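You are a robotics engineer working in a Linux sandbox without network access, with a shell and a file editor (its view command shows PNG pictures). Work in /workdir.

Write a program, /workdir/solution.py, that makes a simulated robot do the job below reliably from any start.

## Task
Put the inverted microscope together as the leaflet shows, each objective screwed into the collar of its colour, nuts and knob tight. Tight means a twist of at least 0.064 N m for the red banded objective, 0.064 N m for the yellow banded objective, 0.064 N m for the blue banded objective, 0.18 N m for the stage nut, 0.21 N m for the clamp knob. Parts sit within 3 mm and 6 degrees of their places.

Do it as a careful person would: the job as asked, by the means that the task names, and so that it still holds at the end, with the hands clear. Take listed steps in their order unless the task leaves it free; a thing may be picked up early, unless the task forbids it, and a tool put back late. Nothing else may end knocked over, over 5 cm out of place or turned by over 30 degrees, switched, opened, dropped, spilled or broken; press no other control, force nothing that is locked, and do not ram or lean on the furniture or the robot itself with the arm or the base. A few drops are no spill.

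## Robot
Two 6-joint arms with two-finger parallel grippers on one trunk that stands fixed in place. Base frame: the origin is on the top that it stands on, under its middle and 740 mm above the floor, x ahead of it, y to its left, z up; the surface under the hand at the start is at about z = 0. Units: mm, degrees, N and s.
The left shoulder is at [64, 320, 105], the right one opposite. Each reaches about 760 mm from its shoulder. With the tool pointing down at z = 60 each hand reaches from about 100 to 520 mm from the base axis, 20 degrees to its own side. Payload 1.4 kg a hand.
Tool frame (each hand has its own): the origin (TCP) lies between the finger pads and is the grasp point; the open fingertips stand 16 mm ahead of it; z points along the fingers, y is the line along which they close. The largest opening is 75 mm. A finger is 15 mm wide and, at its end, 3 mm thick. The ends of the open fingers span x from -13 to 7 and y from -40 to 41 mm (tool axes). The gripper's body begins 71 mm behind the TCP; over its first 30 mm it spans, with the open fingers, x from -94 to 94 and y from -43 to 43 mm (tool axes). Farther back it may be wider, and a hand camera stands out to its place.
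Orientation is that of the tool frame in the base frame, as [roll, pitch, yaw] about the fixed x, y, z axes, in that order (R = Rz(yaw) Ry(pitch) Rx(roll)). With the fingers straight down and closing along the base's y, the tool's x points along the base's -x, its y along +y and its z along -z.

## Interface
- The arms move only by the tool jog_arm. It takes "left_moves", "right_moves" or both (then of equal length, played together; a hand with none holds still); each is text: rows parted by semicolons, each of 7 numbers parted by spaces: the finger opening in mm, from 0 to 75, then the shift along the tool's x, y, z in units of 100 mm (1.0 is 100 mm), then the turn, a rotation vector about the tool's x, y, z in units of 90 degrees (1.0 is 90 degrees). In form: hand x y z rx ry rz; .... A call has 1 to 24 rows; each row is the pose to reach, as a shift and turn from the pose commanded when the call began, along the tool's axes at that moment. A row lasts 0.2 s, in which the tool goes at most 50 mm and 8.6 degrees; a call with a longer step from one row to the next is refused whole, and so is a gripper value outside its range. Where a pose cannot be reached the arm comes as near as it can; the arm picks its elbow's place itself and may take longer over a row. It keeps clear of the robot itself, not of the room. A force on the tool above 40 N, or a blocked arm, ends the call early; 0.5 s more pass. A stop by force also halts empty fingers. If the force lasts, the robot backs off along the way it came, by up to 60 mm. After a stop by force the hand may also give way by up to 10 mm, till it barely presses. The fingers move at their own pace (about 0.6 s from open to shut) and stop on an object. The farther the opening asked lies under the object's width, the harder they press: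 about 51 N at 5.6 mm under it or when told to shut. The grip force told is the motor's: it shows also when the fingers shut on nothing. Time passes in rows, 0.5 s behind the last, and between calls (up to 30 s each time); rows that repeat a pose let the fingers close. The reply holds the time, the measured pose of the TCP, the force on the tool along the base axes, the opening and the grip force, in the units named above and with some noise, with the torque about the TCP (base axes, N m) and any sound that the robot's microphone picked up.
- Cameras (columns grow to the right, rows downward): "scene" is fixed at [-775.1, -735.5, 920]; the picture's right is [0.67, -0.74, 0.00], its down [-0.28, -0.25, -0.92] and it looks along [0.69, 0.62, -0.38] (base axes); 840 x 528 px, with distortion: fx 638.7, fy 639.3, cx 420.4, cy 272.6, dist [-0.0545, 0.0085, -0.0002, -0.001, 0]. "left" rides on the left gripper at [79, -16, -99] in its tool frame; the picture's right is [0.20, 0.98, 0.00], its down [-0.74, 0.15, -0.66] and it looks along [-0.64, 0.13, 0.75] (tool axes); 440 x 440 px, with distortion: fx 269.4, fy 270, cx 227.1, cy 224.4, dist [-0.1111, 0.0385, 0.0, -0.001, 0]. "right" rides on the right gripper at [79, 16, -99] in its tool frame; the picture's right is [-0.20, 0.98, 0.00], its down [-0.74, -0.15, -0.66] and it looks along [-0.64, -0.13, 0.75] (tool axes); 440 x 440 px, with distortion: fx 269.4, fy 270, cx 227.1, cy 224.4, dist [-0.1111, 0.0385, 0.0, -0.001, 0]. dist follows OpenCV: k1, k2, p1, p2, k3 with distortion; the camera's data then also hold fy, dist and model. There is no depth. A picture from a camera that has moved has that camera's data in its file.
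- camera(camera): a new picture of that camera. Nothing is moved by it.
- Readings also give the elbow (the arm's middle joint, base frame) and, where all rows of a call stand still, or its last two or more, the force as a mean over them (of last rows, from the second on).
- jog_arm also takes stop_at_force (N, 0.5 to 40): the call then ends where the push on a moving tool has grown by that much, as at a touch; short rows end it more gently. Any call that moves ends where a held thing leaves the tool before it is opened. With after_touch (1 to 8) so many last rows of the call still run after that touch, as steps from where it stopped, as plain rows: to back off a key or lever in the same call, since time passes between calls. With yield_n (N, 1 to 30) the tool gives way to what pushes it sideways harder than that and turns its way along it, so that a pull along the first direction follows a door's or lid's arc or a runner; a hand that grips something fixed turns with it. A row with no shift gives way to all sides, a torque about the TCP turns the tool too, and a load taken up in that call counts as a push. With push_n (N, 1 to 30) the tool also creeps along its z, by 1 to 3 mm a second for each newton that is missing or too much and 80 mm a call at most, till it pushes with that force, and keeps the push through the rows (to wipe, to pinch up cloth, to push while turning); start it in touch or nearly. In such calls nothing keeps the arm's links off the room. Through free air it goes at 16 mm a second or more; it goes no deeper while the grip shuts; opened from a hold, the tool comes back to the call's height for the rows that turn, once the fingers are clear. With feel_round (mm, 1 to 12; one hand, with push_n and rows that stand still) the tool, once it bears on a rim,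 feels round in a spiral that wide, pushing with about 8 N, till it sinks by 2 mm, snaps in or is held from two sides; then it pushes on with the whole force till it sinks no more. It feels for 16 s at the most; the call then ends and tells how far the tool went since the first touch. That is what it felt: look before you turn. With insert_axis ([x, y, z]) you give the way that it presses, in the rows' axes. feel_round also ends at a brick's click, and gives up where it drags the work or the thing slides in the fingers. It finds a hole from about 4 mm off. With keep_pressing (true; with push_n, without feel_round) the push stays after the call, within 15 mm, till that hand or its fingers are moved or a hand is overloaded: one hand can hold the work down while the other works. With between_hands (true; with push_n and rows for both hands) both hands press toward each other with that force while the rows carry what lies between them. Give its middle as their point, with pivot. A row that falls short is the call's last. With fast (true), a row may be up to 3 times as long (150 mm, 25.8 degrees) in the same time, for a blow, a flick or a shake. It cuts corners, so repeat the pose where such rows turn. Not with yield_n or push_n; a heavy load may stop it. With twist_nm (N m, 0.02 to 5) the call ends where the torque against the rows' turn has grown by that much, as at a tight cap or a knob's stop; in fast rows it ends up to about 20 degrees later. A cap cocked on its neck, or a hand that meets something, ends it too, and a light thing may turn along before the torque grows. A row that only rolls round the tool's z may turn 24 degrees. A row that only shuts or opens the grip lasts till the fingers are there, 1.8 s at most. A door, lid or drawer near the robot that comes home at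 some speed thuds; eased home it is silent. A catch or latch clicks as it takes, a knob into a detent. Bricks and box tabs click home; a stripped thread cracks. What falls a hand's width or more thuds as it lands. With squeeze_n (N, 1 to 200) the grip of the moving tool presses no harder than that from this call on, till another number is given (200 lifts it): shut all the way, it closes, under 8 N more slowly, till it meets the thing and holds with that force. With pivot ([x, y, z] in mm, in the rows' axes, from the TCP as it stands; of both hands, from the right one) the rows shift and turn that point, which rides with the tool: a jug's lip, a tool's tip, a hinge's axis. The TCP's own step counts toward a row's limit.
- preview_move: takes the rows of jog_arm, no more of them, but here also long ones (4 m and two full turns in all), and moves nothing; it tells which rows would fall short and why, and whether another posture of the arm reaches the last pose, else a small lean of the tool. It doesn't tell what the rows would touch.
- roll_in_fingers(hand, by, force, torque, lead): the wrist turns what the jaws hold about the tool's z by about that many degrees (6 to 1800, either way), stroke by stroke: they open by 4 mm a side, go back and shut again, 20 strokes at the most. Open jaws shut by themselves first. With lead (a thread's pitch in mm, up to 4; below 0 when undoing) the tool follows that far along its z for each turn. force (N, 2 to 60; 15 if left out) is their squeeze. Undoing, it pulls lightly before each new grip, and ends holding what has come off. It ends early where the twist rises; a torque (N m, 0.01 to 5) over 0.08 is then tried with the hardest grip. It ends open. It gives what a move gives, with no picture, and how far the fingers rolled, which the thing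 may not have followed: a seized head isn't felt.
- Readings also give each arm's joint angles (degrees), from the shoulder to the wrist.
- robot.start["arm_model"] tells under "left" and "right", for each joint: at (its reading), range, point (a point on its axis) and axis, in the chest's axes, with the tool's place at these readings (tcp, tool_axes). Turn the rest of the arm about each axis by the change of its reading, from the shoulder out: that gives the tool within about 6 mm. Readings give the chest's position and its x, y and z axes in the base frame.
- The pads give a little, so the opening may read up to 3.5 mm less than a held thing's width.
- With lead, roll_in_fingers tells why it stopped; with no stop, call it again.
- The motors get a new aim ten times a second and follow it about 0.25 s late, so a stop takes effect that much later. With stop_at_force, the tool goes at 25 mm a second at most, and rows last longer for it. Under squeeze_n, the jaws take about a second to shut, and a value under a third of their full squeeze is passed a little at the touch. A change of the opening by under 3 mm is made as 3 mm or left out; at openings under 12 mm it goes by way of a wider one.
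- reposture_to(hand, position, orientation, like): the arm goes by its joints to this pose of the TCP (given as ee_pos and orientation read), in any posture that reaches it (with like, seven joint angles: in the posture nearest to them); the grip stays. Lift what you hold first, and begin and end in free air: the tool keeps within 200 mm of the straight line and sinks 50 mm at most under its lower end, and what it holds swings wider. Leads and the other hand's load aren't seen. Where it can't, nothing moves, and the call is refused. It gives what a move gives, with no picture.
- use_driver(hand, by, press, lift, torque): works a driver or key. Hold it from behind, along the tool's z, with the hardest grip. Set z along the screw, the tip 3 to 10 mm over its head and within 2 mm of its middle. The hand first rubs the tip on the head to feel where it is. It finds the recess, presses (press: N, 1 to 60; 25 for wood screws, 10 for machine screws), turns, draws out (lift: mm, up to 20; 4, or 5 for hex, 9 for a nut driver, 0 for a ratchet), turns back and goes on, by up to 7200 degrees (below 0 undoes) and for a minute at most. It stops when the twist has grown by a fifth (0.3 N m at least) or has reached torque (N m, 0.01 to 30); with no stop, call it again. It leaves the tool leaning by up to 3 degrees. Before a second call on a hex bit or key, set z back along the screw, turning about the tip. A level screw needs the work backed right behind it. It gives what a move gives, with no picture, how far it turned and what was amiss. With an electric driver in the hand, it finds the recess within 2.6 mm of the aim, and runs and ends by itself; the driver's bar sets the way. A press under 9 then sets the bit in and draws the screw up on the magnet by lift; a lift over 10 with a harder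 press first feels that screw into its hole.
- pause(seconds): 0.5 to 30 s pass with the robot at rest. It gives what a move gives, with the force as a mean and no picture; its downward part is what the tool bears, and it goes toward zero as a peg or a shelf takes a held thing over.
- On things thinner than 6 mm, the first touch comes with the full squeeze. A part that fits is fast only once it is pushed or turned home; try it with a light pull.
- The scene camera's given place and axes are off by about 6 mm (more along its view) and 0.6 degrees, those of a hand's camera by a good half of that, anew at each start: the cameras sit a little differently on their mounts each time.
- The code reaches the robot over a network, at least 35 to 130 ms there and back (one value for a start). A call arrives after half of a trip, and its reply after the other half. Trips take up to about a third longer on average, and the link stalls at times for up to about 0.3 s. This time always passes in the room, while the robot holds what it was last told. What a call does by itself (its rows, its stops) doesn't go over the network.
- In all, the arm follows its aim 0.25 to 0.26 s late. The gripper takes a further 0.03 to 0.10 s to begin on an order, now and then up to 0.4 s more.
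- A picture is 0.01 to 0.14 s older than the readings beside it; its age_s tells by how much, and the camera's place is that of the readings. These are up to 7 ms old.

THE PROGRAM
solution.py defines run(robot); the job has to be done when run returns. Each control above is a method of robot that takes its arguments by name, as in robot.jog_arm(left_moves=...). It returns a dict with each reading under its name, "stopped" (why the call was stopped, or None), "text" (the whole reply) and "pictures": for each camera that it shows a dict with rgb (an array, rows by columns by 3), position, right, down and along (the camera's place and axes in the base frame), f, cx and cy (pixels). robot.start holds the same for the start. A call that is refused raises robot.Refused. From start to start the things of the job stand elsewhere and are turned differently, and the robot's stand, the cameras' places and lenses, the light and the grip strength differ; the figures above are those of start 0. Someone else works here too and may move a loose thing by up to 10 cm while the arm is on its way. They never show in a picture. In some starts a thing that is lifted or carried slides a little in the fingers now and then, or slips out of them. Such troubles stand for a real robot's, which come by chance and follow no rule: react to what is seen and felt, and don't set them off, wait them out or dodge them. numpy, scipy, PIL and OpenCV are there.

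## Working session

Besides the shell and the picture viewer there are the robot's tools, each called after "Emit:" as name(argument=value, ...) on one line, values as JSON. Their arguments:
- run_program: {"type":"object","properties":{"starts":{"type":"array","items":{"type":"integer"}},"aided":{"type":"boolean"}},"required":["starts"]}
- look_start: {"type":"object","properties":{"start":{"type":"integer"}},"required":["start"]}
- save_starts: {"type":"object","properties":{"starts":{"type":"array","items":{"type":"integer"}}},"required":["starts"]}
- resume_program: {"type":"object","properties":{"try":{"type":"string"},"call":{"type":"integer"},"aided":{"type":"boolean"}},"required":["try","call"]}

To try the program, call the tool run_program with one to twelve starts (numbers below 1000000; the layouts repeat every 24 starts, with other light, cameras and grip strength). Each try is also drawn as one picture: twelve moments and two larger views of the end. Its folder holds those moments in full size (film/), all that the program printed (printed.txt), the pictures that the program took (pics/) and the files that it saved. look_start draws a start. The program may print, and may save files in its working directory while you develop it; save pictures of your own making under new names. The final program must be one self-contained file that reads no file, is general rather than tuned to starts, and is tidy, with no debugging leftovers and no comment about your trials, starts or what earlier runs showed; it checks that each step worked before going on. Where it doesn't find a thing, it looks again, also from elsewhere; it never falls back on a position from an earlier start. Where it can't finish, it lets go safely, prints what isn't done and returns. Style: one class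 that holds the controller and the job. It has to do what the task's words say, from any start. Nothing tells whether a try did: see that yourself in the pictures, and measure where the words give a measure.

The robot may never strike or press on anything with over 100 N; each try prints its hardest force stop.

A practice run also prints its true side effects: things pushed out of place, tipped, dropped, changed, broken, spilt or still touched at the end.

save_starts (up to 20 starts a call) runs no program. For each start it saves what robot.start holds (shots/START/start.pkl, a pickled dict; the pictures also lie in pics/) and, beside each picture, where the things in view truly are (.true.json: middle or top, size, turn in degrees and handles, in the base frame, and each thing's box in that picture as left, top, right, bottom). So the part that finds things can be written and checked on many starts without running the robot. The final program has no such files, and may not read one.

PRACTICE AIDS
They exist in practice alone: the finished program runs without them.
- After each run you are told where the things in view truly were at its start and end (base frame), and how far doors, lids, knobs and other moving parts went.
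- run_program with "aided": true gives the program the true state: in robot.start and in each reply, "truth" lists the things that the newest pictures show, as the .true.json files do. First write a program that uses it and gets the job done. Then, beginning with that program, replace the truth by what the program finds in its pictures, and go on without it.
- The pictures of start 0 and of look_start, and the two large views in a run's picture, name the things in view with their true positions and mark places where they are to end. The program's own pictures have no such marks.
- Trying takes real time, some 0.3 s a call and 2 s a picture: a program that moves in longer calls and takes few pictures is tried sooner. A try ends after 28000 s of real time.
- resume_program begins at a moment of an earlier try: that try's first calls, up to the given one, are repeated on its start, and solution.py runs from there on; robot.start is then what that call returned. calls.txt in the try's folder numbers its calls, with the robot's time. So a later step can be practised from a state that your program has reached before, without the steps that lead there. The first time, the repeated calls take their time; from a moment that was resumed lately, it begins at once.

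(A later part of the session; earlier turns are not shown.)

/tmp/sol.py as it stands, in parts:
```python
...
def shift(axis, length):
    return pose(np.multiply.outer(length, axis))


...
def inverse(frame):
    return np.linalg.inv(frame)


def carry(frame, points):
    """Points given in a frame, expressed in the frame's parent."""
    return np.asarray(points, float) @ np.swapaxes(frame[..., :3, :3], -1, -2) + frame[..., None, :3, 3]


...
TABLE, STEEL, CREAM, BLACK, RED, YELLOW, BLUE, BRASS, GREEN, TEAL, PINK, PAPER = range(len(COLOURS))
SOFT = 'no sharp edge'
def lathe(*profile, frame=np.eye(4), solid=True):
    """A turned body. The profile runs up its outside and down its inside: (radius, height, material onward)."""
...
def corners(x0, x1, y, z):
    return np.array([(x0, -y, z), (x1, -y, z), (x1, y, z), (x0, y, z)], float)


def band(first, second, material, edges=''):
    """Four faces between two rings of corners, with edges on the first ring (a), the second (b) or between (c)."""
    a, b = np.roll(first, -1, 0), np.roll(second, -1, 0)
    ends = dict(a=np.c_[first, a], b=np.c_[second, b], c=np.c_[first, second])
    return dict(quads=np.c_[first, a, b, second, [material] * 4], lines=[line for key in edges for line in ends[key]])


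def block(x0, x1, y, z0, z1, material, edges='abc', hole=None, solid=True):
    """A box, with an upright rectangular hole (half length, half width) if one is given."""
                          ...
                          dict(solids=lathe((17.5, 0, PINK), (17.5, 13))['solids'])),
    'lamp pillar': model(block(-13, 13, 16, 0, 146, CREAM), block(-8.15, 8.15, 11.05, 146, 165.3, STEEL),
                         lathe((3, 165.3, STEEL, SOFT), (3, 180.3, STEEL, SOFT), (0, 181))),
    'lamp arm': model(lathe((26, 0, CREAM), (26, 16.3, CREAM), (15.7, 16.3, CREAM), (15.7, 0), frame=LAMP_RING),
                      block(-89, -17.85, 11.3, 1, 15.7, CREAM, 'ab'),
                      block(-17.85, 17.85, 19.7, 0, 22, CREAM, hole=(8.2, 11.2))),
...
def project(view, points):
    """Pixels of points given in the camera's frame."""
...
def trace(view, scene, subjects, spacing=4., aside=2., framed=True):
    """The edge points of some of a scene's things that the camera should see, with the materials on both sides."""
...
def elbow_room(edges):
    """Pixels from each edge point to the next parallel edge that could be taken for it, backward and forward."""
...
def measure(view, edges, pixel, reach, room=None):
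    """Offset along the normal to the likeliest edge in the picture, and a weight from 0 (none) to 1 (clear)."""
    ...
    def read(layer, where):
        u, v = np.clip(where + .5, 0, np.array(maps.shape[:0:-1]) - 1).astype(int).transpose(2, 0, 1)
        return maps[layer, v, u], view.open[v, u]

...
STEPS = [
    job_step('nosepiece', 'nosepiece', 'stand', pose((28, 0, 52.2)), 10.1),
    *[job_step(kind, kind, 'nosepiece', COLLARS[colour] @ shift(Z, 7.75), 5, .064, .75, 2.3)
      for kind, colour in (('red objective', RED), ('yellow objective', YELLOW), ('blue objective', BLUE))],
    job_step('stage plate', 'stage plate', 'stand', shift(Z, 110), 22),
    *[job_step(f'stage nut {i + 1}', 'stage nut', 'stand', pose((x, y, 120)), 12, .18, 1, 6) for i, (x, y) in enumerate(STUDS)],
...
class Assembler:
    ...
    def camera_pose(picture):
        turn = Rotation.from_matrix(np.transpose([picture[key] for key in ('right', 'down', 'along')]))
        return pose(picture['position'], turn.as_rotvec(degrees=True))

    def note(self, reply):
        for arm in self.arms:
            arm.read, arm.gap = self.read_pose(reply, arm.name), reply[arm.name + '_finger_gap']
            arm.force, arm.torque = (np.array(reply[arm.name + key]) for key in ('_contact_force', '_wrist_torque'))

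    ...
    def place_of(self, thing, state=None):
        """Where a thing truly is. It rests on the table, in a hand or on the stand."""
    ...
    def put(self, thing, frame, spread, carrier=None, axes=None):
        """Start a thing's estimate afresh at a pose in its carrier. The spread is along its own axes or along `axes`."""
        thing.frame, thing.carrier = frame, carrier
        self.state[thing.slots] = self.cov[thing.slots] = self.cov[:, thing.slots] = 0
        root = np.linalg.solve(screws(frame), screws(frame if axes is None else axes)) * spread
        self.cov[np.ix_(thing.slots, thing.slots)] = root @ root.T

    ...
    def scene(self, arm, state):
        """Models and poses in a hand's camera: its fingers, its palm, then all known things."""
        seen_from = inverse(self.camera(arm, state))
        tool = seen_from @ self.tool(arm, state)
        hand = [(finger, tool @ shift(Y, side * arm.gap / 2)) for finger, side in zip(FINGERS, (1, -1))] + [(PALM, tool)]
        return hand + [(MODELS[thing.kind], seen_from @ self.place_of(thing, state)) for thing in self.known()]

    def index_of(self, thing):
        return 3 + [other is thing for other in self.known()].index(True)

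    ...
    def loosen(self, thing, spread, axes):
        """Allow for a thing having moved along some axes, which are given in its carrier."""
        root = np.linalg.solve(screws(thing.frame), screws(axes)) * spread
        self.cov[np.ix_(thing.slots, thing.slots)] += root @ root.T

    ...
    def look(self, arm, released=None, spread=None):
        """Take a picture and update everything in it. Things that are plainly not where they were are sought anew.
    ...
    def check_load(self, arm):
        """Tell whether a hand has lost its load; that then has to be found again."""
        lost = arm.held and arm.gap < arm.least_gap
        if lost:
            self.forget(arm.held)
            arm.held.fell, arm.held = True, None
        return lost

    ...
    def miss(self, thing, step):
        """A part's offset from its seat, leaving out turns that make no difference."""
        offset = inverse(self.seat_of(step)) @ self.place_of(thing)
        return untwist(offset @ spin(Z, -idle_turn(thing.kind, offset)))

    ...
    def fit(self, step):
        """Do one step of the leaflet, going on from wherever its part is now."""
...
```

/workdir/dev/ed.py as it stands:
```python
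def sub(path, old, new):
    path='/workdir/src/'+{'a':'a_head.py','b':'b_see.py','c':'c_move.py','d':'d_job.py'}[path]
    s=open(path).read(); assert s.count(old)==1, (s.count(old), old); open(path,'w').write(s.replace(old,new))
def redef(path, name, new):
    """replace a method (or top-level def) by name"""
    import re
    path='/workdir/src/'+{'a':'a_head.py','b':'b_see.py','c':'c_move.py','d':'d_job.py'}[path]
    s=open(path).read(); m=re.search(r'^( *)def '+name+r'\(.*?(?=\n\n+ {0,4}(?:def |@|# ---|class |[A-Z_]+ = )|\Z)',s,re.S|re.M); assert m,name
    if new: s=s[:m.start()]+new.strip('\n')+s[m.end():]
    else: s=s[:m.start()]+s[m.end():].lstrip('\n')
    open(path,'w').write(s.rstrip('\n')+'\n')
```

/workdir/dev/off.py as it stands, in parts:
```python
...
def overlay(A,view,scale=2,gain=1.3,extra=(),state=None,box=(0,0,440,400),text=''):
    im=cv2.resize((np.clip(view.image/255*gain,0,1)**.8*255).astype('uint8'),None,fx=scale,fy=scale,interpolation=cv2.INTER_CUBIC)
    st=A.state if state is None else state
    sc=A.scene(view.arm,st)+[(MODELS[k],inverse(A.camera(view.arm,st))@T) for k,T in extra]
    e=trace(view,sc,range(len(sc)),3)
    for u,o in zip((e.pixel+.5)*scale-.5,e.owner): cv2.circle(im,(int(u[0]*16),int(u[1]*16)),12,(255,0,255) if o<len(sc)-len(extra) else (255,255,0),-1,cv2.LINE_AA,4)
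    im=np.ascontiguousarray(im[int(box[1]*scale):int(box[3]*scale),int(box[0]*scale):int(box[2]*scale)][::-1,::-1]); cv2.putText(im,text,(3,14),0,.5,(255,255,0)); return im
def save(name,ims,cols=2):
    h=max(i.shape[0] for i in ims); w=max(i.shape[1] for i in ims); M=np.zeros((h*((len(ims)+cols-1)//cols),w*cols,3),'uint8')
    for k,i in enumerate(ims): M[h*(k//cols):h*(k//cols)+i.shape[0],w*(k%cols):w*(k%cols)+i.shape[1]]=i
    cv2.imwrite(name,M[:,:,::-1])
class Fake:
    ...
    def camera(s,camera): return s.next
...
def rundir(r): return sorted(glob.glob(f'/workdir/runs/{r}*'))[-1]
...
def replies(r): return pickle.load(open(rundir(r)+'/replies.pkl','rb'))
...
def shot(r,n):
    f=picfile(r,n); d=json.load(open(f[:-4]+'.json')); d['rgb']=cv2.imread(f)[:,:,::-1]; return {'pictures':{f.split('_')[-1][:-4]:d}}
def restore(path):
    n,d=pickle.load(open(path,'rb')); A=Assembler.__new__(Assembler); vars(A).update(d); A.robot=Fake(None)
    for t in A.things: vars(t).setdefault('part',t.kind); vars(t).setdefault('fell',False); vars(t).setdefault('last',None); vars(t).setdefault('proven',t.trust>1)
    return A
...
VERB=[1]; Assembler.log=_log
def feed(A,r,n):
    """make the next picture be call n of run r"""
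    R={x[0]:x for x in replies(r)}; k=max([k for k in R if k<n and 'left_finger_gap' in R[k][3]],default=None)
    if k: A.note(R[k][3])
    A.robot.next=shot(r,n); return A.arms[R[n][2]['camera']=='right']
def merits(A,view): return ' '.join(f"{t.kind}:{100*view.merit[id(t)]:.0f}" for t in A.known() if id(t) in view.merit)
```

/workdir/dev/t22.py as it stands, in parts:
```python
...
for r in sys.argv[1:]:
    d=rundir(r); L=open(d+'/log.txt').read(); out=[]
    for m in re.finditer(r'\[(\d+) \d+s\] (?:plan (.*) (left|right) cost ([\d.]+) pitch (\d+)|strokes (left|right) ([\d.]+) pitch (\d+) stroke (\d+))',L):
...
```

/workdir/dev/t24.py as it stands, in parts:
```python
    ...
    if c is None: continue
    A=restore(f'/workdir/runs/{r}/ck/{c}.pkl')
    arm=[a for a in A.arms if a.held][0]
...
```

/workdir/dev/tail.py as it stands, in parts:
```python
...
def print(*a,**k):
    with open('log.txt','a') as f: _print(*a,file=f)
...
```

View /workdir/v/a.png

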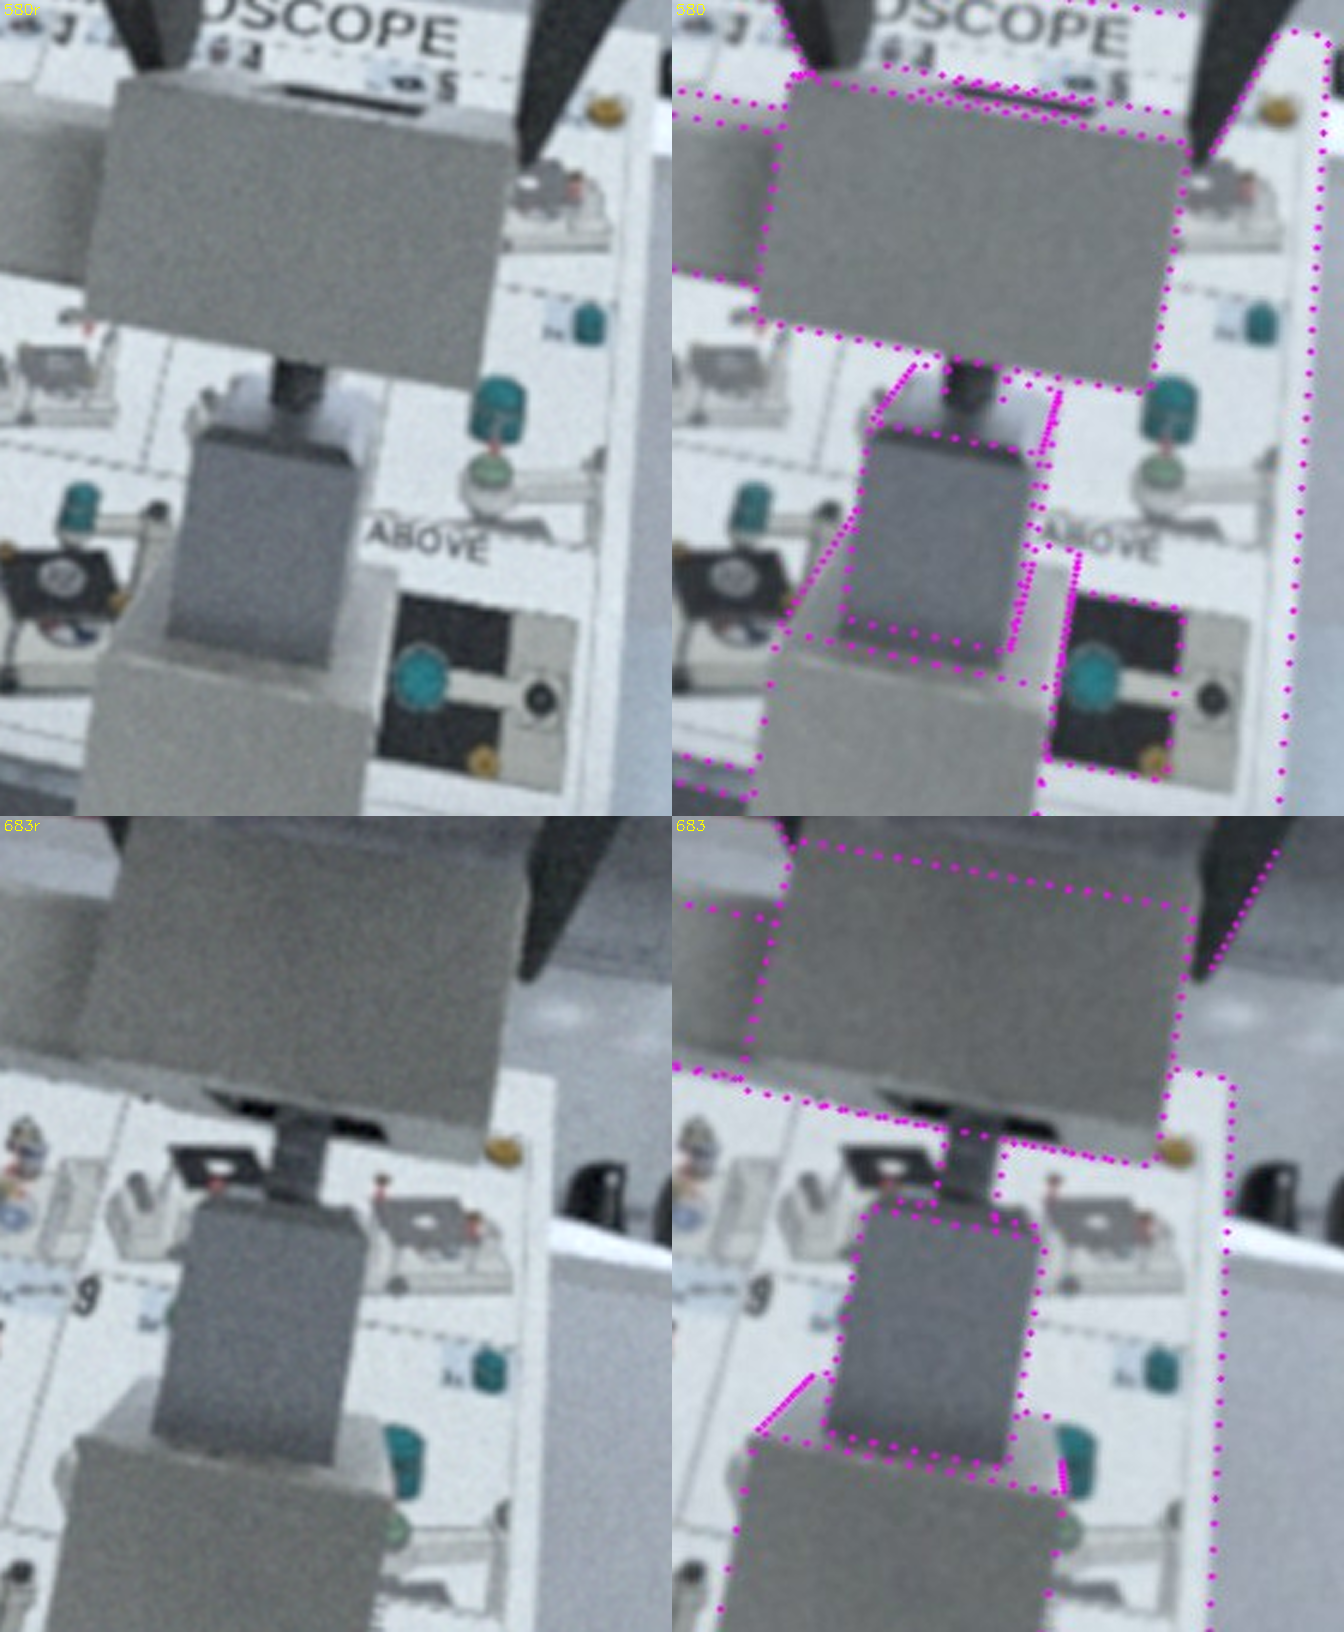

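```bash
cd /workdir/dev; cat > p3.py <<'EOF'
from ed import *
sub('a','''block(-8.15, 8.15, 11.05, 146, 165.3, STEEL),
                         lathe((3, 165.3, STEEL, SOFT),''','''block(-8.15, 8.15, 11.05, 146, 165.3, STEEL),
                         band(corners(-8.15, 8.15, 11.05, 165.3), corners(-6.65, 6.65, 9.55, 166.8), STEEL, 'b'),
                         band(corners(-6.65, 6.65, 9.55, 166.8), corners(0, 0, 0, 166.8), STEEL),
                         lathe((3, 166.8, STEEL, SOFT),''')
EOF
python3 p3.py; cat > t25.py <<'EOF'
from off import *
st=[s for s in STEPS if s.name=='lamp arm'][0]; ims=[]
for s,c in ((4,578),(5,523),(18,477),(15,520),(16,524),(11,574)):
    r=f'035_start{s}'; A=restore(f'/workdir/runs/{r}/ck/{c}.pkl')
    n=[x[0] for x in replies(r) if x[1]=='camera' and x[0]>c][0]
    arm=feed(A,r,n); v=A.look(arm); print('   miss',A.miss(arm.held,st))
    p=project(v,carry(inverse(A.camera(arm))@A.place_of(A.fitted['lamp pillar']),[(0,0,168)]))[0].astype(int)
    ims.append(overlay(A,v,3.6,box=(p[0]-70,p[1]-80,p[0]+70,p[1]+80)))
save('/workdir/v/a.png',ims,3)
EOF
python3 t25.py
```

```text
look left 280/391 s16 plate79 ring80 pillar55 arm74
   miss [-1.35  0.93 28.6  -0.01  0.34  1.38]
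look left 195/255 s3 plate83 ring77 pillar35 arm68
   miss [-1.26 -1.23 28.71 -0.42  0.27  0.33]
look left 302/414 s5 plate74 ring67 pillar72 arm62
   miss [-1.04 -0.58 29.18 -0.28  0.15  0.46]
look left 328/466 s6 plate75 nut68 ring66 dish50 pillar68 arm62
   miss [-0.52 -3.03 27.79 -0.25  0.21 -0.03]
look left 304/410 s7 plate76 nut51 ring68 pillar81 arm65
   miss [-2.29 -2.86 27.71 -0.47  0.33  0.52]
look left 301/421 s29 plate44 ring77 pillar82 arm65 condenser76
   miss [ 1.32 -0.39 30.47 -0.46  0.66  1.11]
```

View /workdir/v/a.png

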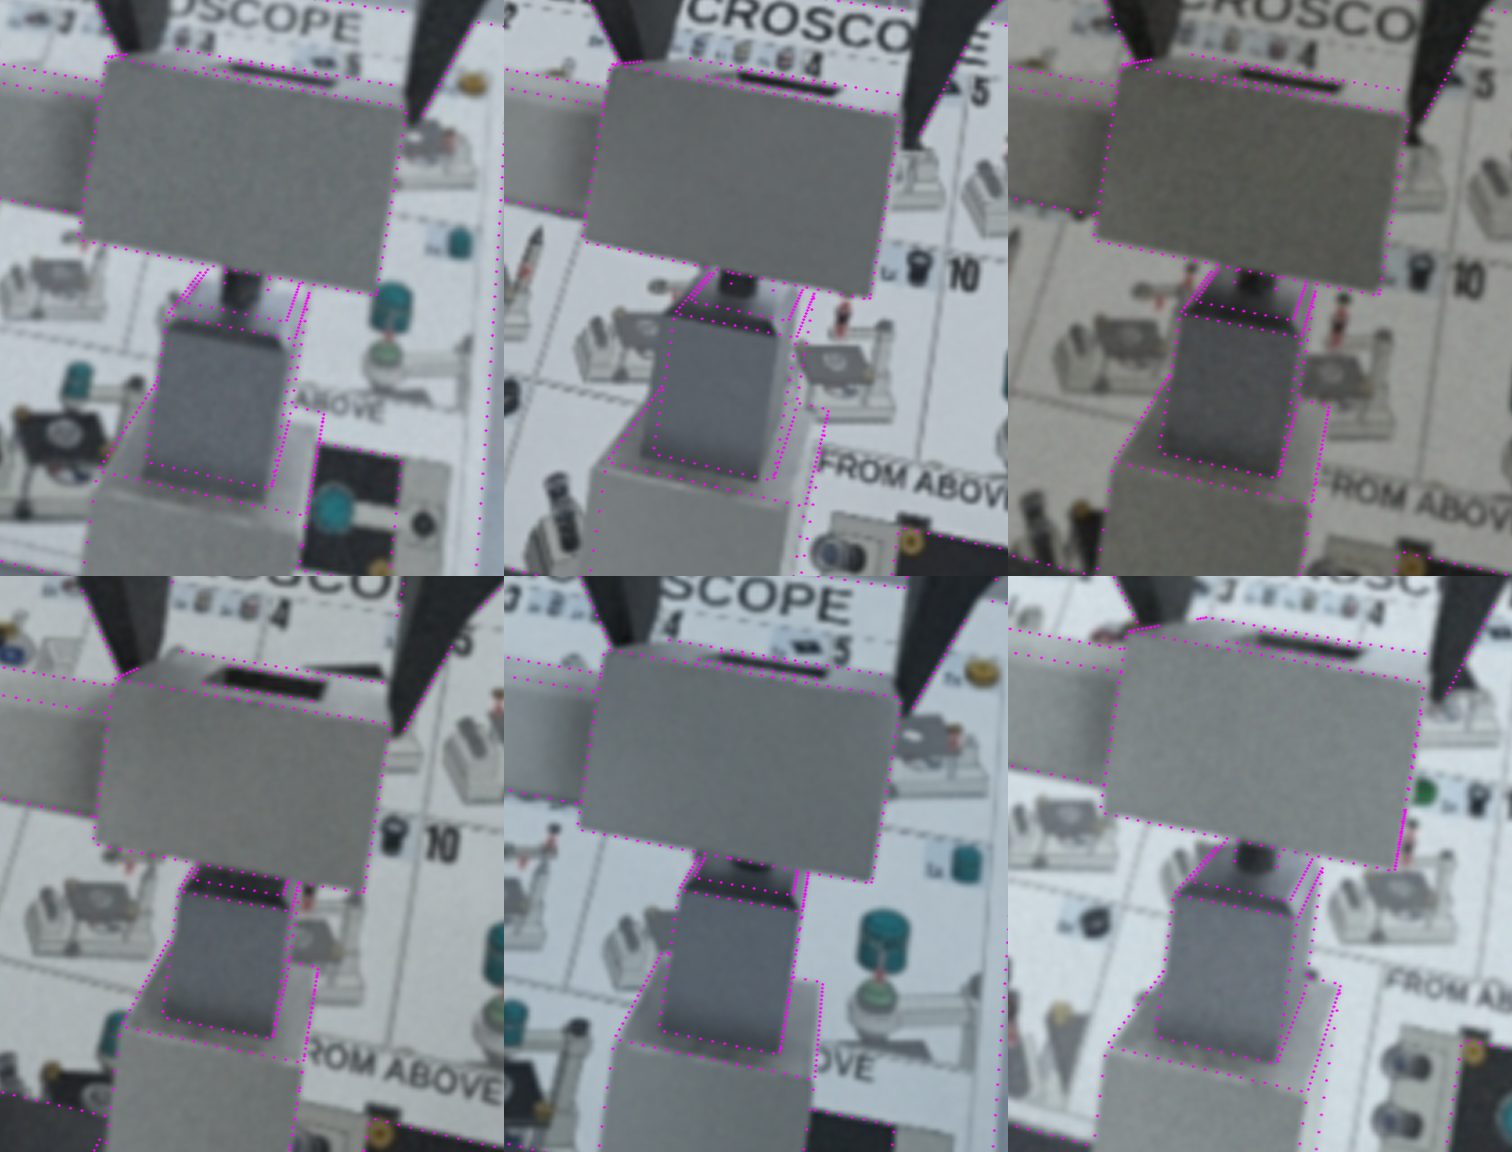

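```bash
cd /workdir/dev; cat >> off.py <<'EOF'
class Done(Exception): pass
class Replay:
    """gives the recorded replies, whatever is asked; raises Done after call `end`"""
    Refused=KeyError
    def __init__(s,r,n,end): s.r,s.n,s.end=r,n,end; s.R={x[0]:x for x in replies(r)}; s.last=[x[3] for x in replies(r) if x[0]<=n and x[1]!='camera'][-1]
    def jog_arm(s,**k):
        if s.R[s.n+1][1]!='camera': s.n+=1; s.last=s.R[s.n][3]
        return s.last
    pause=jog_arm
    def camera(s,camera):
        while s.R[s.n+1][1]!='camera': s.jog_arm(); s.A.note(s.last)
        s.n+=1
        if s.n>s.end: raise Done
        return shot(s.r,s.n)
def replay(r,ck,end,go=None):
    A=restore(f'{rundir(r)}/ck/{ck}.pkl'); A.robot=Replay(r,ck,end); A.robot.A=A; look=A.look; A.views=[]
    def l(*a,**k): v=look(*a,**k); A.views.append((A.robot.n,v)); return v
    A.look=l
    try: (go or (lambda A:[A.fit(s) for s in STEPS if s.name not in A.fitted]))(A)
    except Done: pass
    return A
EOF
for s in 4 5; do awk '/CK lamp pillar brought/{f=1} f{print} /CK lamp arm brought/{if(f)exit}' ../runs/035_start$s/log.txt | grep -vE "pressed|travel|above" | cut -c1-150; done; cat > t26.py <<'EOF'
from off import *
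import re
st=[s for s in STEPS if s.name=='lamp arm'][0]; ims=[]
for s in (4,5):
    r=f'035_start{s}'; L=open(rundir(r)+'/log.txt').read()
    c=int(re.findall(r'\[(\d+) \d+s\] CK lamp pillar brought',L)[-1]); e=int(re.findall(r'\[(\d+) \d+s\] CK lamp arm brought',L)[0])
    c=int(re.findall(r'\[(\d+) \d+s\] CK lamp pillar done',L)[-1])
    if s==4: c=max(int(x) for x in re.findall(r'\[(\d+) \d+s\] CK ',L) if int(x)<e)
    A=replay(r,c,e+2); v=A.views[-1][1]; arm=v.arm; print('   miss',A.miss(arm.held,st),A.miss(A.fitted['lamp pillar'],STEPS[9]),np.sqrt(np.diag(A.cov))[A.fitted['lamp pillar'].slots])
    A.robot=Fake(None); feed(A,r,e+2); arm.read=A.camera_pose(A.robot.next['pictures'][arm.name])@inverse(arm.mount)
    p=project(v,carry(inverse(A.camera(arm))@A.place_of(A.fitted['lamp pillar']),[(0,0,168)]))[0].astype(int)
    ims.append(overlay(A,v,2,box=(0,0,440,350)))
save('/workdir/v/a.png',ims,2)
EOF
python3 t26.py | grep -v travel
```

```text
[539 1145s] CK lamp pillar brought
[541 1149s] look right 483/537 s5 nosepiece63 plate89 nut66 ring56 pillar71 condenser82 housing81 eyepiece61 eyecup79
[541 1149s] lined [ 2.11  0.33 52.83 -0.16 -0.72 -0.09]
[543 1153s] pecked [0. 0. 0.] [-0.19  0.09 47.45  0.2   0.12 -0.04] [2.4 3.8 0.4]
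[547 1158s] look right 459/548 s24 nosepiece64 plate88 nut66 ring52 pillar58 condenser76 housing77 eyepiece64 eyecup78
[547 1158s] seen [-4.38  1.25 47.17  0.04  1.27 -0.24]
[550 1162s] look right 443/526 s9 nosepiece56 plate88 nut66 ring53 pillar58 condenser85 housing77 eyepiece67 eyecup79
[550 1162s] lined [-3.57  0.65 58.71 -0.12  0.81 -0.2 ]
[552 1167s] pecked [0. 0. 0.] [-1.21 -0.43 46.26 -0.29  0.05 -0.07] [1.7 3.1 0.1]
[558 1176s] look right 469/559 s7 nosepiece61 plate86 nut64 ring50 pillar60 housing73 eyepiece63 eyecup79
[558 1176s] seen [-1.83 -0.09 35.66 -0.14  0.46 -0.31]
[562 1182s] look right 88/93 s2 pillar88
[562 1182s] inspected [ 0.01  0.04  0.59 -0.07  0.58 -0.17] 0.88
[562 1182s] CK lamp pillar done
[562 1182s] plan lamp arm left cost 29.66 pitch 50 width 35.7 [-45.  43.  78.  11.  13. -15.]
[568 1198s] look left 152/159 s3 arm84
[570 1203s] look left 127/148 s1 arm70
[573 1207s] gripped 35.0 35.7 [ 2.01  0.51 -0.37 -0.15  0.57 -0.2 ] 53.1
[575 1209s] look left 110/145 s3 arm73
[575 1209s] in hand [ 1.89  0.07 -1.14 -0.82  0.87 -0.63] 35.0 [ 0.7  0.  -4.2]
[578 1217s] look left 202/319 s37 plate89 pillar52 arm66
[578 1217s] CK lamp arm brought
[487 1077s] CK lamp pillar brought
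[489 1080s] look right 429/508 s6 nosepiece56 plate83 nut59 ring42 pillar63 condenser72 housing73 eyepiece63
[489 1080s] lined [ 3.83 -1.21 51.57 -0.62 -1.19  0.17]
[491 1085s] pecked [0. 0. 0.] [-0.1  -0.02 47.03 -0.12 -0.13  0.15] [3.3 4.2 1.5]
[494 1088s] look right 432/508 s9 nosepiece62 plate83 nut59 ring44 pillar60 condenser71 housing71 eyepiece62
[494 1088s] seen [ 0.65  0.4  45.81  0.25  0.71 -0.49]
[497 1092s] look right 413/477 s2 plate83 nut62 ring48 pillar59 condenser74 housing76 eyepiece69
[497 1092s] lined [-3.54  1.72 61.03  0.52  0.78 -0.5 ]
[499 1097s] pecked [0. 0. 0.] [ 1.1  -0.71 46.43  0.08 -0.07 -0.03] [2.  3.7 3.5]
[504 1104s] look right 410/524 s10 nosepiece57 plate82 nut59 ring45 pillar45 condenser63 housing66 eyepiece62
[504 1104s] seen [-4.71 -0.07 39.15  0.04  1.01  0.3 ]
[508 1109s] look right 96/117 s2 pillar78
[508 1109s] inspected [ 0.15  0.01  0.04 -0.12  0.43  0.52] 0.78
[508 1109s] CK lamp pillar done
[508 1109s] plan lamp arm left cost 29.13 pitch 50 width 35.7 [-54.  49.  66.  31.  39. -35.]
[514 1128s] look left 128/143 s1 arm82
[516 1132s] look left 138/151 s3 arm75
[518 1135s] gripped 35.0 35.7 [ 0.47 -0.02 -0.54  0.21  0.63  0.28] 55.2
[520 1137s] look left 103/148 s0 arm72
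[520 1137s] in hand [ 0.21  0.07 -0.81 -0.08  0.82 -0.08] 35.0 [-1.3  0.5 -2.9]
[523 1144s] look left 210/343 s24 plate85 ring82 pillar40 arm67
[523 1144s] CK lamp arm brought
plan lamp arm left cost 29.66 pitch 50 width 35.7 [-45.  43.  78.  11.  13. -15.]
 [-31. -15.  94.  78.  -1.  -4.]] 1 [42.51 80.  ] 20
 [-26.  22.  83.  29.  21. -24.]
 [-45.  40.  68.  24.  13. -15.]] 35 [80.   22.79] 20
look left 152/159 s3 arm84
look left 127/148 s1 arm70
gripped 35.0 35.7 [ 2.01  0.51 -0.37 -0.15  0.57 -0.2 ] 53.1
look left 110/145 s3 arm73
in hand [ 1.89  0.07 -1.14 -0.82  0.87 -0.63] 35.0 [ 0.7  0.  -4.2]
 [-58. -14.  85.  73.  39. -46.]
 [-57. -27.  97.  76.  38. -45.]] 31 [16.72 20.83] 20
look left 195/328 s33 plate89 pillar46 arm66
CK lamp arm brought
look left 278/391 s18 plate79 ring81 pillar54 arm73
lined [-1.38  0.8  28.66  0.05  0.3   1.44]
  above [-1.25  0.25 24.61 -0.06  0.33  0.54] [-0.4 -1.2  0.8]
pecked [0. 0. 0.] [-0.07 -0.38 17.59 -0.06  0.35 -0.05] [ 0.5 -1.3  0.1]
pressed [-0.6   0.51 15.86  0.27 -0.56  0.17] [-4.4  0.2  6.4] [ 2.19 -0.67  1.8  -0.05  0.22  0.22]
pressed [ 0.28  1.22 14.24  0.85 -0.28  0.09] [-5.2  2.8 10.6] [ 5.24 -0.4   3.15 -0.17  1.09  0.46]
   miss [ 0.28  1.22 14.24  0.85 -0.28  0.09] [-0.53 -0.01  0.87 -0.09  0.5  -0.51] [0.2  0.21 0.18 0.1  0.09 0.16]
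plan lamp arm left cost 29.13 pitch 50 width 35.7 [-54.  49.  66.  31.  39. -35.]
 [ 58.  32.  40.  53.  31. -26.]
 [-29. -16.  95.  77.  -2.   4.]] 23 [21.88 80.  ] 20
 [ -9.  16.  75.  53.  22. -12.]
 [-54.  47.  54.  44.  39. -35.]] 25 [80.   32.36] 20
look left 128/143 s1 arm82
look left 138/151 s3 arm75
gripped 35.0 35.7 [ 0.47 -0.02 -0.54  0.21  0.63  0.28] 55.2
look left 103/148 s0 arm72
in hand [ 0.21  0.07 -0.81 -0.08  0.82 -0.08] 35.0 [-1.3  0.5 -2.9]
 [-48. -12.  85.  67.  34. -26.]
 [-45. -22.  97.  68.  36. -30.]] 7 [18.52 20.82] 20
look left 214/353 s24 plate84 ring82 pillar41 arm67
CK lamp arm brought
look left 241/390 s5 plate83 ring77 pillar38 arm68
lined [-1.68 -1.04 29.22 -0.44  0.03  0.37]
  above [-0.82 -0.71 25.02 -0.05 -0.39  0.21] [ 0.6 -0.8 -0.4]
pecked [0. 0. 0.] [-0.51  1.15 19.46  0.2  -0.23  0.15] [-0.4 -0.4  2. ]
pressed [-1.22  2.16 18.69  0.78 -0.33  0.37] [-4.6  2.5  6.4] [ 5.59 -2.42  1.08  0.14  0.91  0.81]
pressed [-0.5   2.69 16.43  0.89 -0.35  0.27] [-6.5  2.3  7.3] [ 8.83 -3.22  0.76  0.21  1.77  1.28]
pressed [-0.12  2.76 15.71  1.07 -0.5   0.22] [-9.2  0.8 12.6] [13.24 -3.8   1.27  0.15  2.81  1.85]
   miss [-0.12  2.76 15.71  1.07 -0.5   0.22] [ 0.29  0.07 -0.04 -0.06  0.5   0.01] [0.2  0.19 0.13 0.08 0.08 0.17]/workdir/dev/t26.py:9: RuntimeWarning: invalid value encountered in sqrt
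  A=replay(r,c,e+2); v=A.views[-1][1]; arm=v.arm; print('   miss',A.miss(arm.held,st),A.miss(A.fitted['lamp pillar'],STEPS[9]),np.sqrt(np.diag(A.cov))[A.fitted['lamp pillar'].slots])
```

View /workdir/v/a.png

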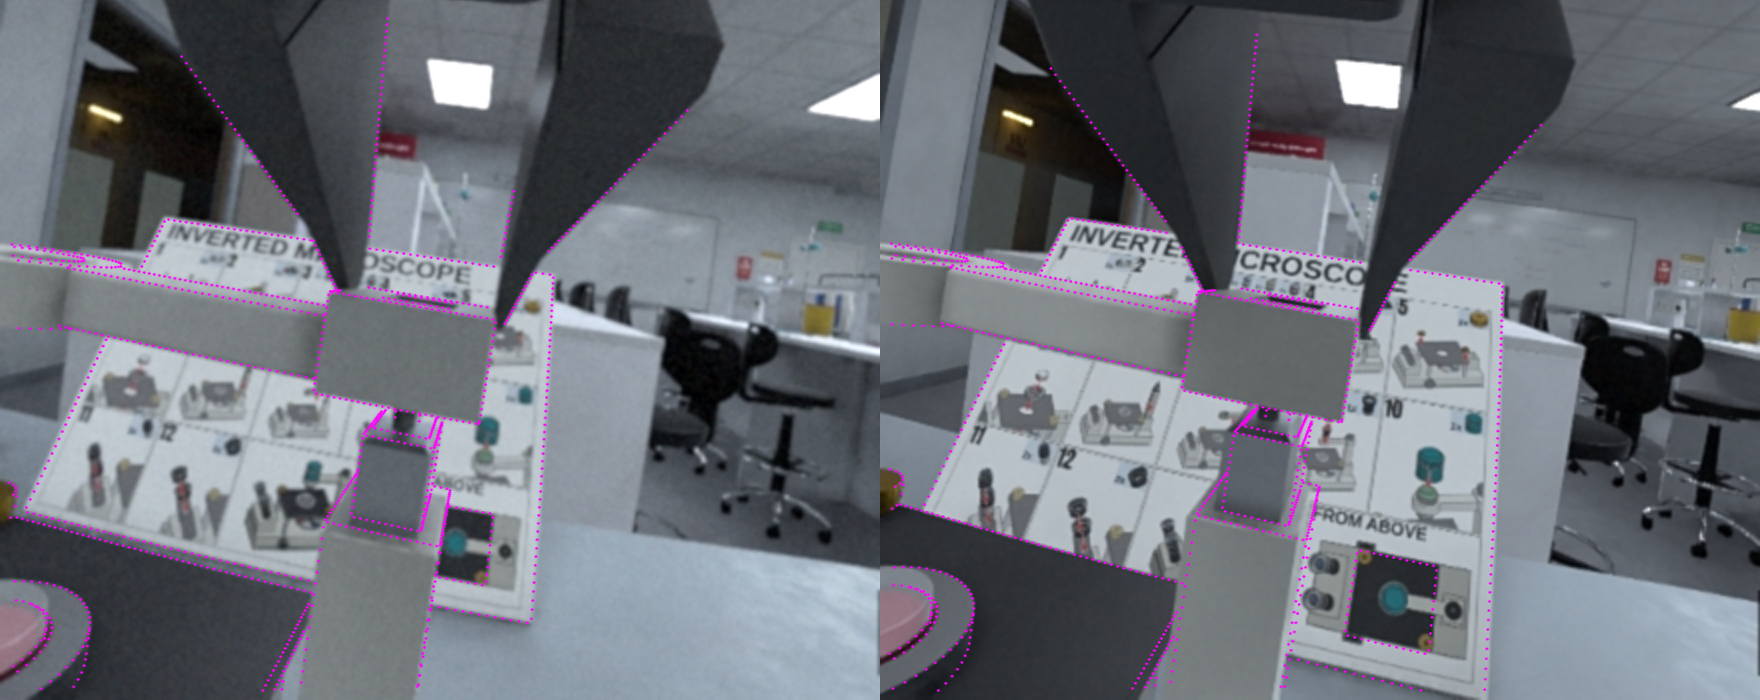

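```bash
cd /workdir/dev; cat > t27.py <<'EOF'
from off import *
import re
st=[s for s in STEPS if s.name=='lamp arm'][0]; ims=[]; VERB[0]=0
for s in (4,5,18,15,16,11,13,17,19):
    r=f'035_start{s}'; L=open(rundir(r)+'/log.txt').read()
    e=[int(x) for x in re.findall(r'\[(\d+) \d+s\] CK lamp arm brought',L)][0 if s==4 else -1]
    for mode in (0,1,2):
        A=restore(f'{rundir(r)}/ck/{e}.pkl'); P=A.fitted['lamp pillar']
        n=[x[0] for x in replies(r) if x[1]=='camera' and x[0]>e][0]
        arm=feed(A,r,n)
        if mode==2: A.loosen(P,(.3,.3,.7,.4,.4,.5),P.frame)
        if mode: v=A.look(arm,P,(1,1,1.5,3,3,1))
        v=A.look(arm)
        print(s,mode,merits(A,v),'miss',A.miss(arm.held,st),'pillar',A.miss(P,STEPS[9]))
    if s in (4,5,18):
        p=project(v,carry(inverse(A.camera(arm))@A.place_of(P),[(0,0,168)]))[0].astype(int)
        ims.append(overlay(A,v,3.2,box=(p[0]-70,p[1]-80,p[0]+70,p[1]+80)))
save('/workdir/v/a.png',ims,3)
EOF
python3 t27.py | sed 's/stage //g; s/lamp //g; s/dish //g'
```

```text
4 0 plate:79 ring:80 pillar:55 arm:74 miss [-1.35  0.93 28.6  -0.01  0.34  1.38] pillar [-0.49  0.06  0.92 -0.04  0.45 -0.45]
4 1 plate:80 ring:79 pillar:63 arm:74 miss [-1.33  1.72 30.4   0.41  0.39  1.55] pillar [-0.68 -1.68 -0.76 -0.49  0.31 -0.39]
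4 2 plate:80 ring:81 pillar:57 arm:74 miss [-1.57  0.8  28.58  0.13  0.11  2.23] pillar [-1.17  0.01  1.16 -0.23  0.59 -1.03]
5 0 plate:83 ring:77 pillar:35 arm:68 miss [-1.26 -1.23 28.71 -0.42  0.27  0.33] pillar [ 0.33  0.09 -0.   -0.07  0.45 -0.01]
5 1 plate:86 ring:77 pillar:80 arm:70 miss [ 0.99 -1.66 29.49  0.02  1.03  0.41] pillar [ 0.33 -0.79 -0.85 -0.49 -0.27 -0.02]
5 2 plate:86 ring:77 pillar:80 arm:70 miss [ 1.01 -1.74 29.52  0.1   1.05  0.41] pillar [ 0.38 -0.96 -0.89 -0.57 -0.29 -0.02]
18 0 plate:74 ring:67 pillar:72 arm:62 miss [-1.04 -0.58 29.18 -0.28  0.15  0.46] pillar [-0.47 -0.18 -0.83 -0.28  0.16  0.3 ]
18 1 plate:75 ring:67 pillar:72 arm:62 miss [-1.11 -0.47 29.23 -0.2   0.15  0.49] pillar [-0.57 -0.25 -0.95 -0.38  0.17  0.37]
18 2 plate:75 ring:67 pillar:72 arm:62 miss [-1.08 -1.1  29.5   0.17  0.15  0.4 ] pillar [-0.69 -0.49 -1.33 -0.73  0.17  0.5 ]
15 0 plate:75 nut:68 ring:66 culture dish:50 pillar:68 arm:62 miss [-0.52 -3.03 27.79 -0.25  0.21 -0.03] pillar [-0.31 -0.05 -1.05 -0.27  0.09  0.16]
15 1 plate:75 nut:67 ring:67 culture dish:50 pillar:69 arm:63 miss [-0.46 -3.49 27.98 -0.13  0.27  0.01] pillar [-0.27 -0.1  -1.36 -0.45  0.04  0.15]
15 2 plate:75 nut:67 ring:68 culture dish:50 pillar:69 arm:63 miss [-0.3  -4.7  28.52  0.42  0.4  -0.07] pillar [-0.1  -0.36 -2.04 -1.   -0.1   0.27]
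16 0 plate:76 nut:51 ring:68 pillar:81 arm:65 miss [-2.29 -2.86 27.71 -0.47  0.33  0.52] pillar [-0.07 -0.15 -0.67 -0.03  0.03 -0.04]
16 1 plate:78 nut:52 ring:67 pillar:80 arm:65 miss [-2.3  -2.97 27.77 -0.35  0.36  0.5 ] pillar [-0.08 -0.27 -0.83 -0.16 -0.02  0.11]
16 2 plate:79 nut:51 ring:67 pillar:79 arm:65 miss [-2.24 -3.47 27.99  0.02  0.39  0.12] pillar [-0.07 -0.56 -1.1  -0.5  -0.11  0.53]
11 0 plate:44 ring:77 pillar:82 arm:65 condenser:76 miss [ 1.32 -0.39 30.47 -0.46  0.66  1.11] pillar [ 0.07  0.05 -0.46 -0.07  0.06 -0.12]
11 1 plate:58 ring:76 pillar:80 arm:65 condenser:79 miss [ 1.61 -1.03 30.78  0.27  0.95  1.05] pillar [ 0.15 -1.12 -1.45 -0.79 -0.16 -0.13]
11 2 plate:59 ring:76 pillar:80 arm:65 condenser:79 miss [ 1.66 -1.17 30.84  0.38  0.99  1.05] pillar [ 0.24 -1.32 -1.53 -0.9  -0.2  -0.14]
13 0 plate:80 nut:64 ring:69 culture dish:64 pillar:60 arm:61 miss [-0.69 -1.57 27.26 -0.8  -0.03  0.11] pillar [ 0.2  -0.24  0.51  0.53  0.16  0.38]
13 1 plate:80 nut:64 ring:69 culture dish:64 pillar:61 arm:61 miss [-0.8  -1.31 27.13 -0.85 -0.07  0.15] pillar [ 0.19 -0.3   0.61  0.58  0.22  0.33]
13 2 plate:80 nut:64 ring:68 culture dish:64 pillar:61 arm:61 miss [-0.9  -0.83 26.83 -1.03 -0.2   0.29] pillar [-0.02 -0.36  0.99  0.76  0.36  0.18]
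17 0 plate:78 nut:60 ring:66 pillar:60 arm:70 condenser:76 housing:72 miss [-1.47 -0.45 29.18 -0.31  0.78 -0.19] pillar [-0.28 -0.01 -0.67 -0.03  0.15  0.06]
17 1 plate:81 nut:60 ring:67 pillar:62 arm:68 condenser:78 housing:72 miss [-1.4  -0.47 29.19 -0.31  0.81 -0.34] pillar [-0.27 -0.04 -0.75 -0.06  0.12  0.1 ]
17 2 plate:81 nut:60 ring:66 pillar:63 arm:68 condenser:77 housing:72 miss [-1.32 -0.77 29.33 -0.13  0.85 -0.53] pillar [-0.24 -0.18 -0.94 -0.24  0.08  0.29]
19 0 plate:82 nut:64 ring:78 culture dish:73 pillar:67 arm:59 miss [-2.04 -0.57 28.51 -0.77  0.31  0.3 ] pillar [-0.1   0.11 -0.15  0.16  0.04 -0.05]
19 1 plate:82 nut:66 ring:78 culture dish:73 pillar:67 arm:60 miss [-1.96 -0.9  28.67 -0.79  0.36  0.29] pillar [-0.09  0.14 -0.35  0.1  -0.   -0.04]
19 2 plate:82 nut:64 ring:79 culture dish:73 pillar:68 arm:60 miss [-1.76 -2.03 29.28 -0.21  0.5   0.3 ] pillar [ 0.01 -0.14 -1.22 -0.47 -0.12  0.  ]
```

View /workdir/v/a.png

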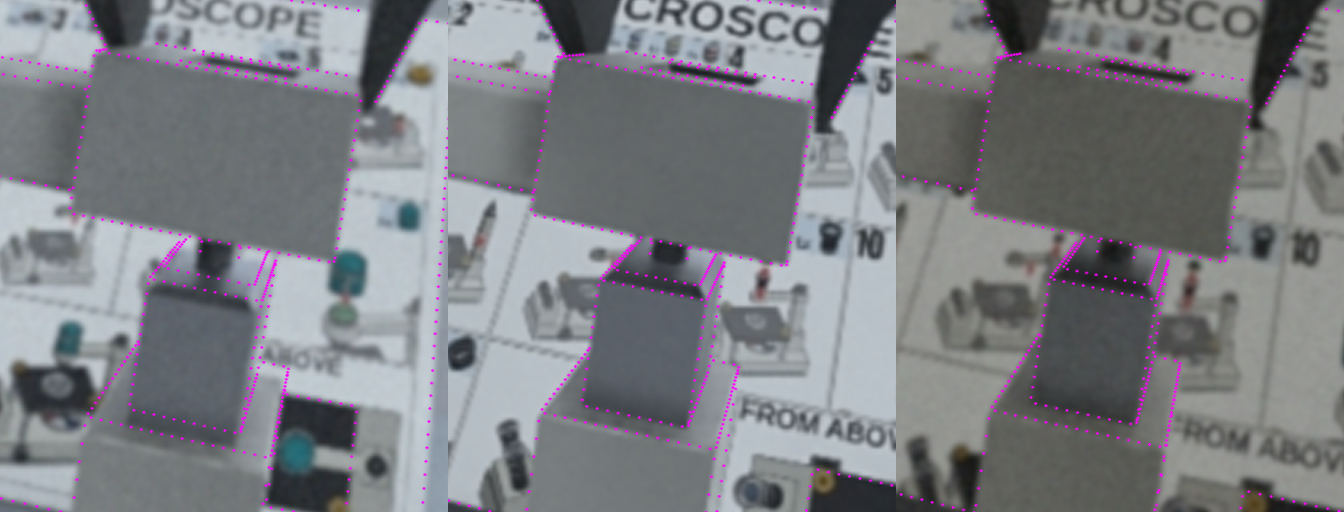

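```bash
cd /workdir/dev; cat > t28.py <<'EOF'
from off import *
import re,collections
st=[s for s in STEPS if s.name=='lamp arm'][0]; VERB[0]=0; R=collections.defaultdict(list)
runs=[f'035_start{s}' for s in (5,18,15,16,11,13,17,19,4)]+[f'032_start{s}' for s in (10,12,14,6,9)]
for r in runs:
    L=open(rundir(r)+'/log.txt').read()
    e=[int(x) for x in re.findall(r'\[(\d+) \d+s\] CK lamp arm brought',L)][0 if r[-2:]=='t4' else -1]
    A=restore(f'{rundir(r)}/ck/{e}.pkl'); P=A.fitted['lamp pillar']
    for a in A.arms: vars(a).setdefault('least_gap',0)
    n=[x[0] for x in replies(r) if x[1]=='camera' and x[0]>e][0]
    arm=feed(A,r,n); A.put(P,STEPS[9].seat@shift(Z,-.7),(.3,.05,1,.02,.3,.3),P.carrier)
    v=A.look(arm,P,(1,0,1.5,0,3,0)); v=A.look(arm)
    print(r,merits(A,v).split('pillar')[1][:16],'miss',A.miss(arm.held,st),'pillar',A.miss(P,STEPS[9]))
    for th in (P,arm.held):
        sc=A.scene(arm,A.state); E=trace(v,sc,[A.index_of(th)],2); off,cl=measure(v,E,E.pixel,2,elbow_room(E))
        for c in np.unique(E.curve):
            m=(E.curve==c)&(cl>.3)
            if m.sum()>4:
                loc=E.local[m]; d=np.ptp(loc,axis=0).argmax(); key=tuple('*' if i==d else round(float(loc[:,i].mean()),1) for i in range(3))
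                if np.sort(np.ptp(loc,axis=0))[1]>.1: continue
                # offset in mm along the model axis that moves it most in the picture
                F=sc[A.index_of(th)][1]; sl=np.array([((project(v,E.point[m]+.01*F[:3,i])-E.pixel[m])*E.normal[m]).sum(1).mean()/.01 for i in range(3)]); ax=abs(sl).argmax()
                R[th.kind,key,'xyz'[ax]].append(np.median(off[m])/sl[ax])
for k,x in R.items():
    if len(x)>4: print(k,len(x),'%.2f +- %.2f'%(np.median(x),np.std(x)))
EOF
python3 t28.py
```

```text
035_start5 :79 lamp arm:70 miss [ 0.9  -1.17 29.28 -0.42  0.94  0.41] pillar [ 0.13  0.01 -0.64 -0.01 -0.17 -0.06]
035_start18 :72 lamp arm:62 miss [-1.15  0.05 29.02 -0.52  0.15  0.45] pillar [-0.44  0.01 -0.59 -0.01  0.13  0.35]
035_start15 :68 lamp arm:63 miss [-0.46 -2.69 27.62 -0.52  0.34 -0.01] pillar [ 0.02  0.02 -0.84 -0.01 -0.07  0.09]
035_start16 :79 lamp arm:65 miss [-2.26 -2.87 27.75 -0.43  0.4   0.25] pillar [-0.    0.01 -0.8  -0.01 -0.12  0.34]
035_start11 :78 lamp arm:65  miss [ 1.47 -0.06 30.36 -0.47  0.84  1.01] pillar [ 0.02  0.01 -0.91 -0.01 -0.07 -0.14]
035_start13 :66 lamp arm:61 miss [ 0.03 -3.75 28.63 -0.22  0.13  0.74] pillar [ 0.1   0.01 -0.75 -0.01  0.01 -0.31]
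035_start17 :64 lamp arm:68  miss [-1.32 -0.36 29.15 -0.35  0.92 -0.41] pillar [-0.01  0.   -0.7  -0.   -0.01  0.16]
035_start19 :67 lamp arm:61 miss [-1.88 -1.13 28.81 -0.62  0.46  0.22] pillar [ 0.03  0.01 -0.69 -0.01 -0.09  0.02]
035_start4 :63 lamp arm:74 miss [-1.21  1.75 30.38 -0.04  0.51  1.44] pillar [-0.37 -0.01 -0.79 -0.    0.15 -0.21]
032_start10 :77 lamp arm:65 miss [-0.56 -2.12 27.79 -0.58  0.17  0.1 ] pillar [-0.38  0.02 -1.04 -0.01  0.12  0.44]
032_start12 :68 lamp arm:72  miss [-3.28 -1.96 28.67 -0.4   0.35 -0.24] pillar [-0.22  0.01 -0.59 -0.01  0.04  0.32]
032_start14 :74 lamp arm:65 miss [-0.75 -1.9  27.99 -0.33 -0.01  0.04] pillar [-0.49  0.02 -0.99 -0.01  0.07  0.11]
032_start6 :66 lamp arm:66 miss [-0.68 -1.8  28.27 -0.28  0.47  0.18] pillar [-0.11  0.01 -0.74 -0.01 -0.06  0.11]
032_start9 :76 lamp arm:67 miss [-0.33 -2.81 27.49 -0.99 -0.15  0.32] pillar [-0.15  0.   -0.91 -0.01  0.09 -0.25]
('lamp pillar', ('*', -16.0, 146.0), 'z') 14 0.20 +- 0.09
('lamp pillar', (13.0, '*', 146.0), 'x') 14 -0.29 +- 0.23
('lamp pillar', (-13.0, '*', 146.0), 'x') 14 0.51 +- 0.18
('lamp pillar', (-13.0, -16.0, '*'), 'x') 14 -0.07 +- 0.05
('lamp pillar', (13.0, -16.0, '*'), 'x') 14 -0.00 +- 0.09
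('lamp pillar', (13.0, 16.0, '*'), 'x') 12 -0.03 +- 0.23
('lamp pillar', ('*', -11.1, 146.0), 'z') 14 -0.17 +- 0.07
('lamp pillar', (8.2, '*', 146.0), 'x') 10 -0.08 +- 0.06
('lamp pillar', ('*', -11.1, 165.3), 'z') 14 0.13 +- 0.08
('lamp pillar', (8.2, '*', 165.3), 'x') 11 0.08 +- 0.36
('lamp pillar', (-8.2, '*', 165.3), 'x') 13 0.42 +- 0.22
('lamp pillar', (-8.2, -11.1, '*'), 'x') 11 0.14 +- 0.06
('lamp pillar', (8.2, -11.1, '*'), 'x') 10 -0.04 +- 0.10
('lamp pillar', (8.2, 11.1, '*'), 'x') 12 -0.10 +- 0.34
('lamp pillar', (6.7, '*', 166.8), 'x') 10 -0.17 +- 0.17
('lamp pillar', (-6.7, '*', 166.8), 'x') 9 -0.41 +- 0.28
('lamp arm', ('*', -11.3, 1.0), 'z') 14 -0.49 +- 0.08
('lamp arm', ('*', -11.3, 15.7), 'z') 14 0.25 +- 0.57
('lamp arm', ('*', 11.3, 15.7), 'z') 14 0.27 +- 0.40
('lamp arm', ('*', -19.7, 0.0), 'z') 14 0.09 +- 0.04
('lamp arm', ('*', -19.7, 22.0), 'z') 14 -0.07 +- 0.07
('lamp arm', ('*', 19.7, 22.0), 'z') 13 -0.56 +- 0.47
('lamp arm', (-17.8, '*', 22.0), 'z') 8 -0.07 +- 0.09
('lamp arm', (-17.9, -19.7, '*'), 'x') 14 -0.04 +- 0.04
('lamp arm', (17.9, -19.7, '*'), 'x') 14 -0.01 +- 0.08
('lamp arm', ('*', -11.2, 22.0), 'z') 14 0.11 +- 0.09
('lamp arm', ('*', 11.2, 22.0), 'z') 14 -0.00 +- 0.04
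('lamp pillar', ('*', -9.6, 166.8), 'z') 7 0.10 +- 0.23
```

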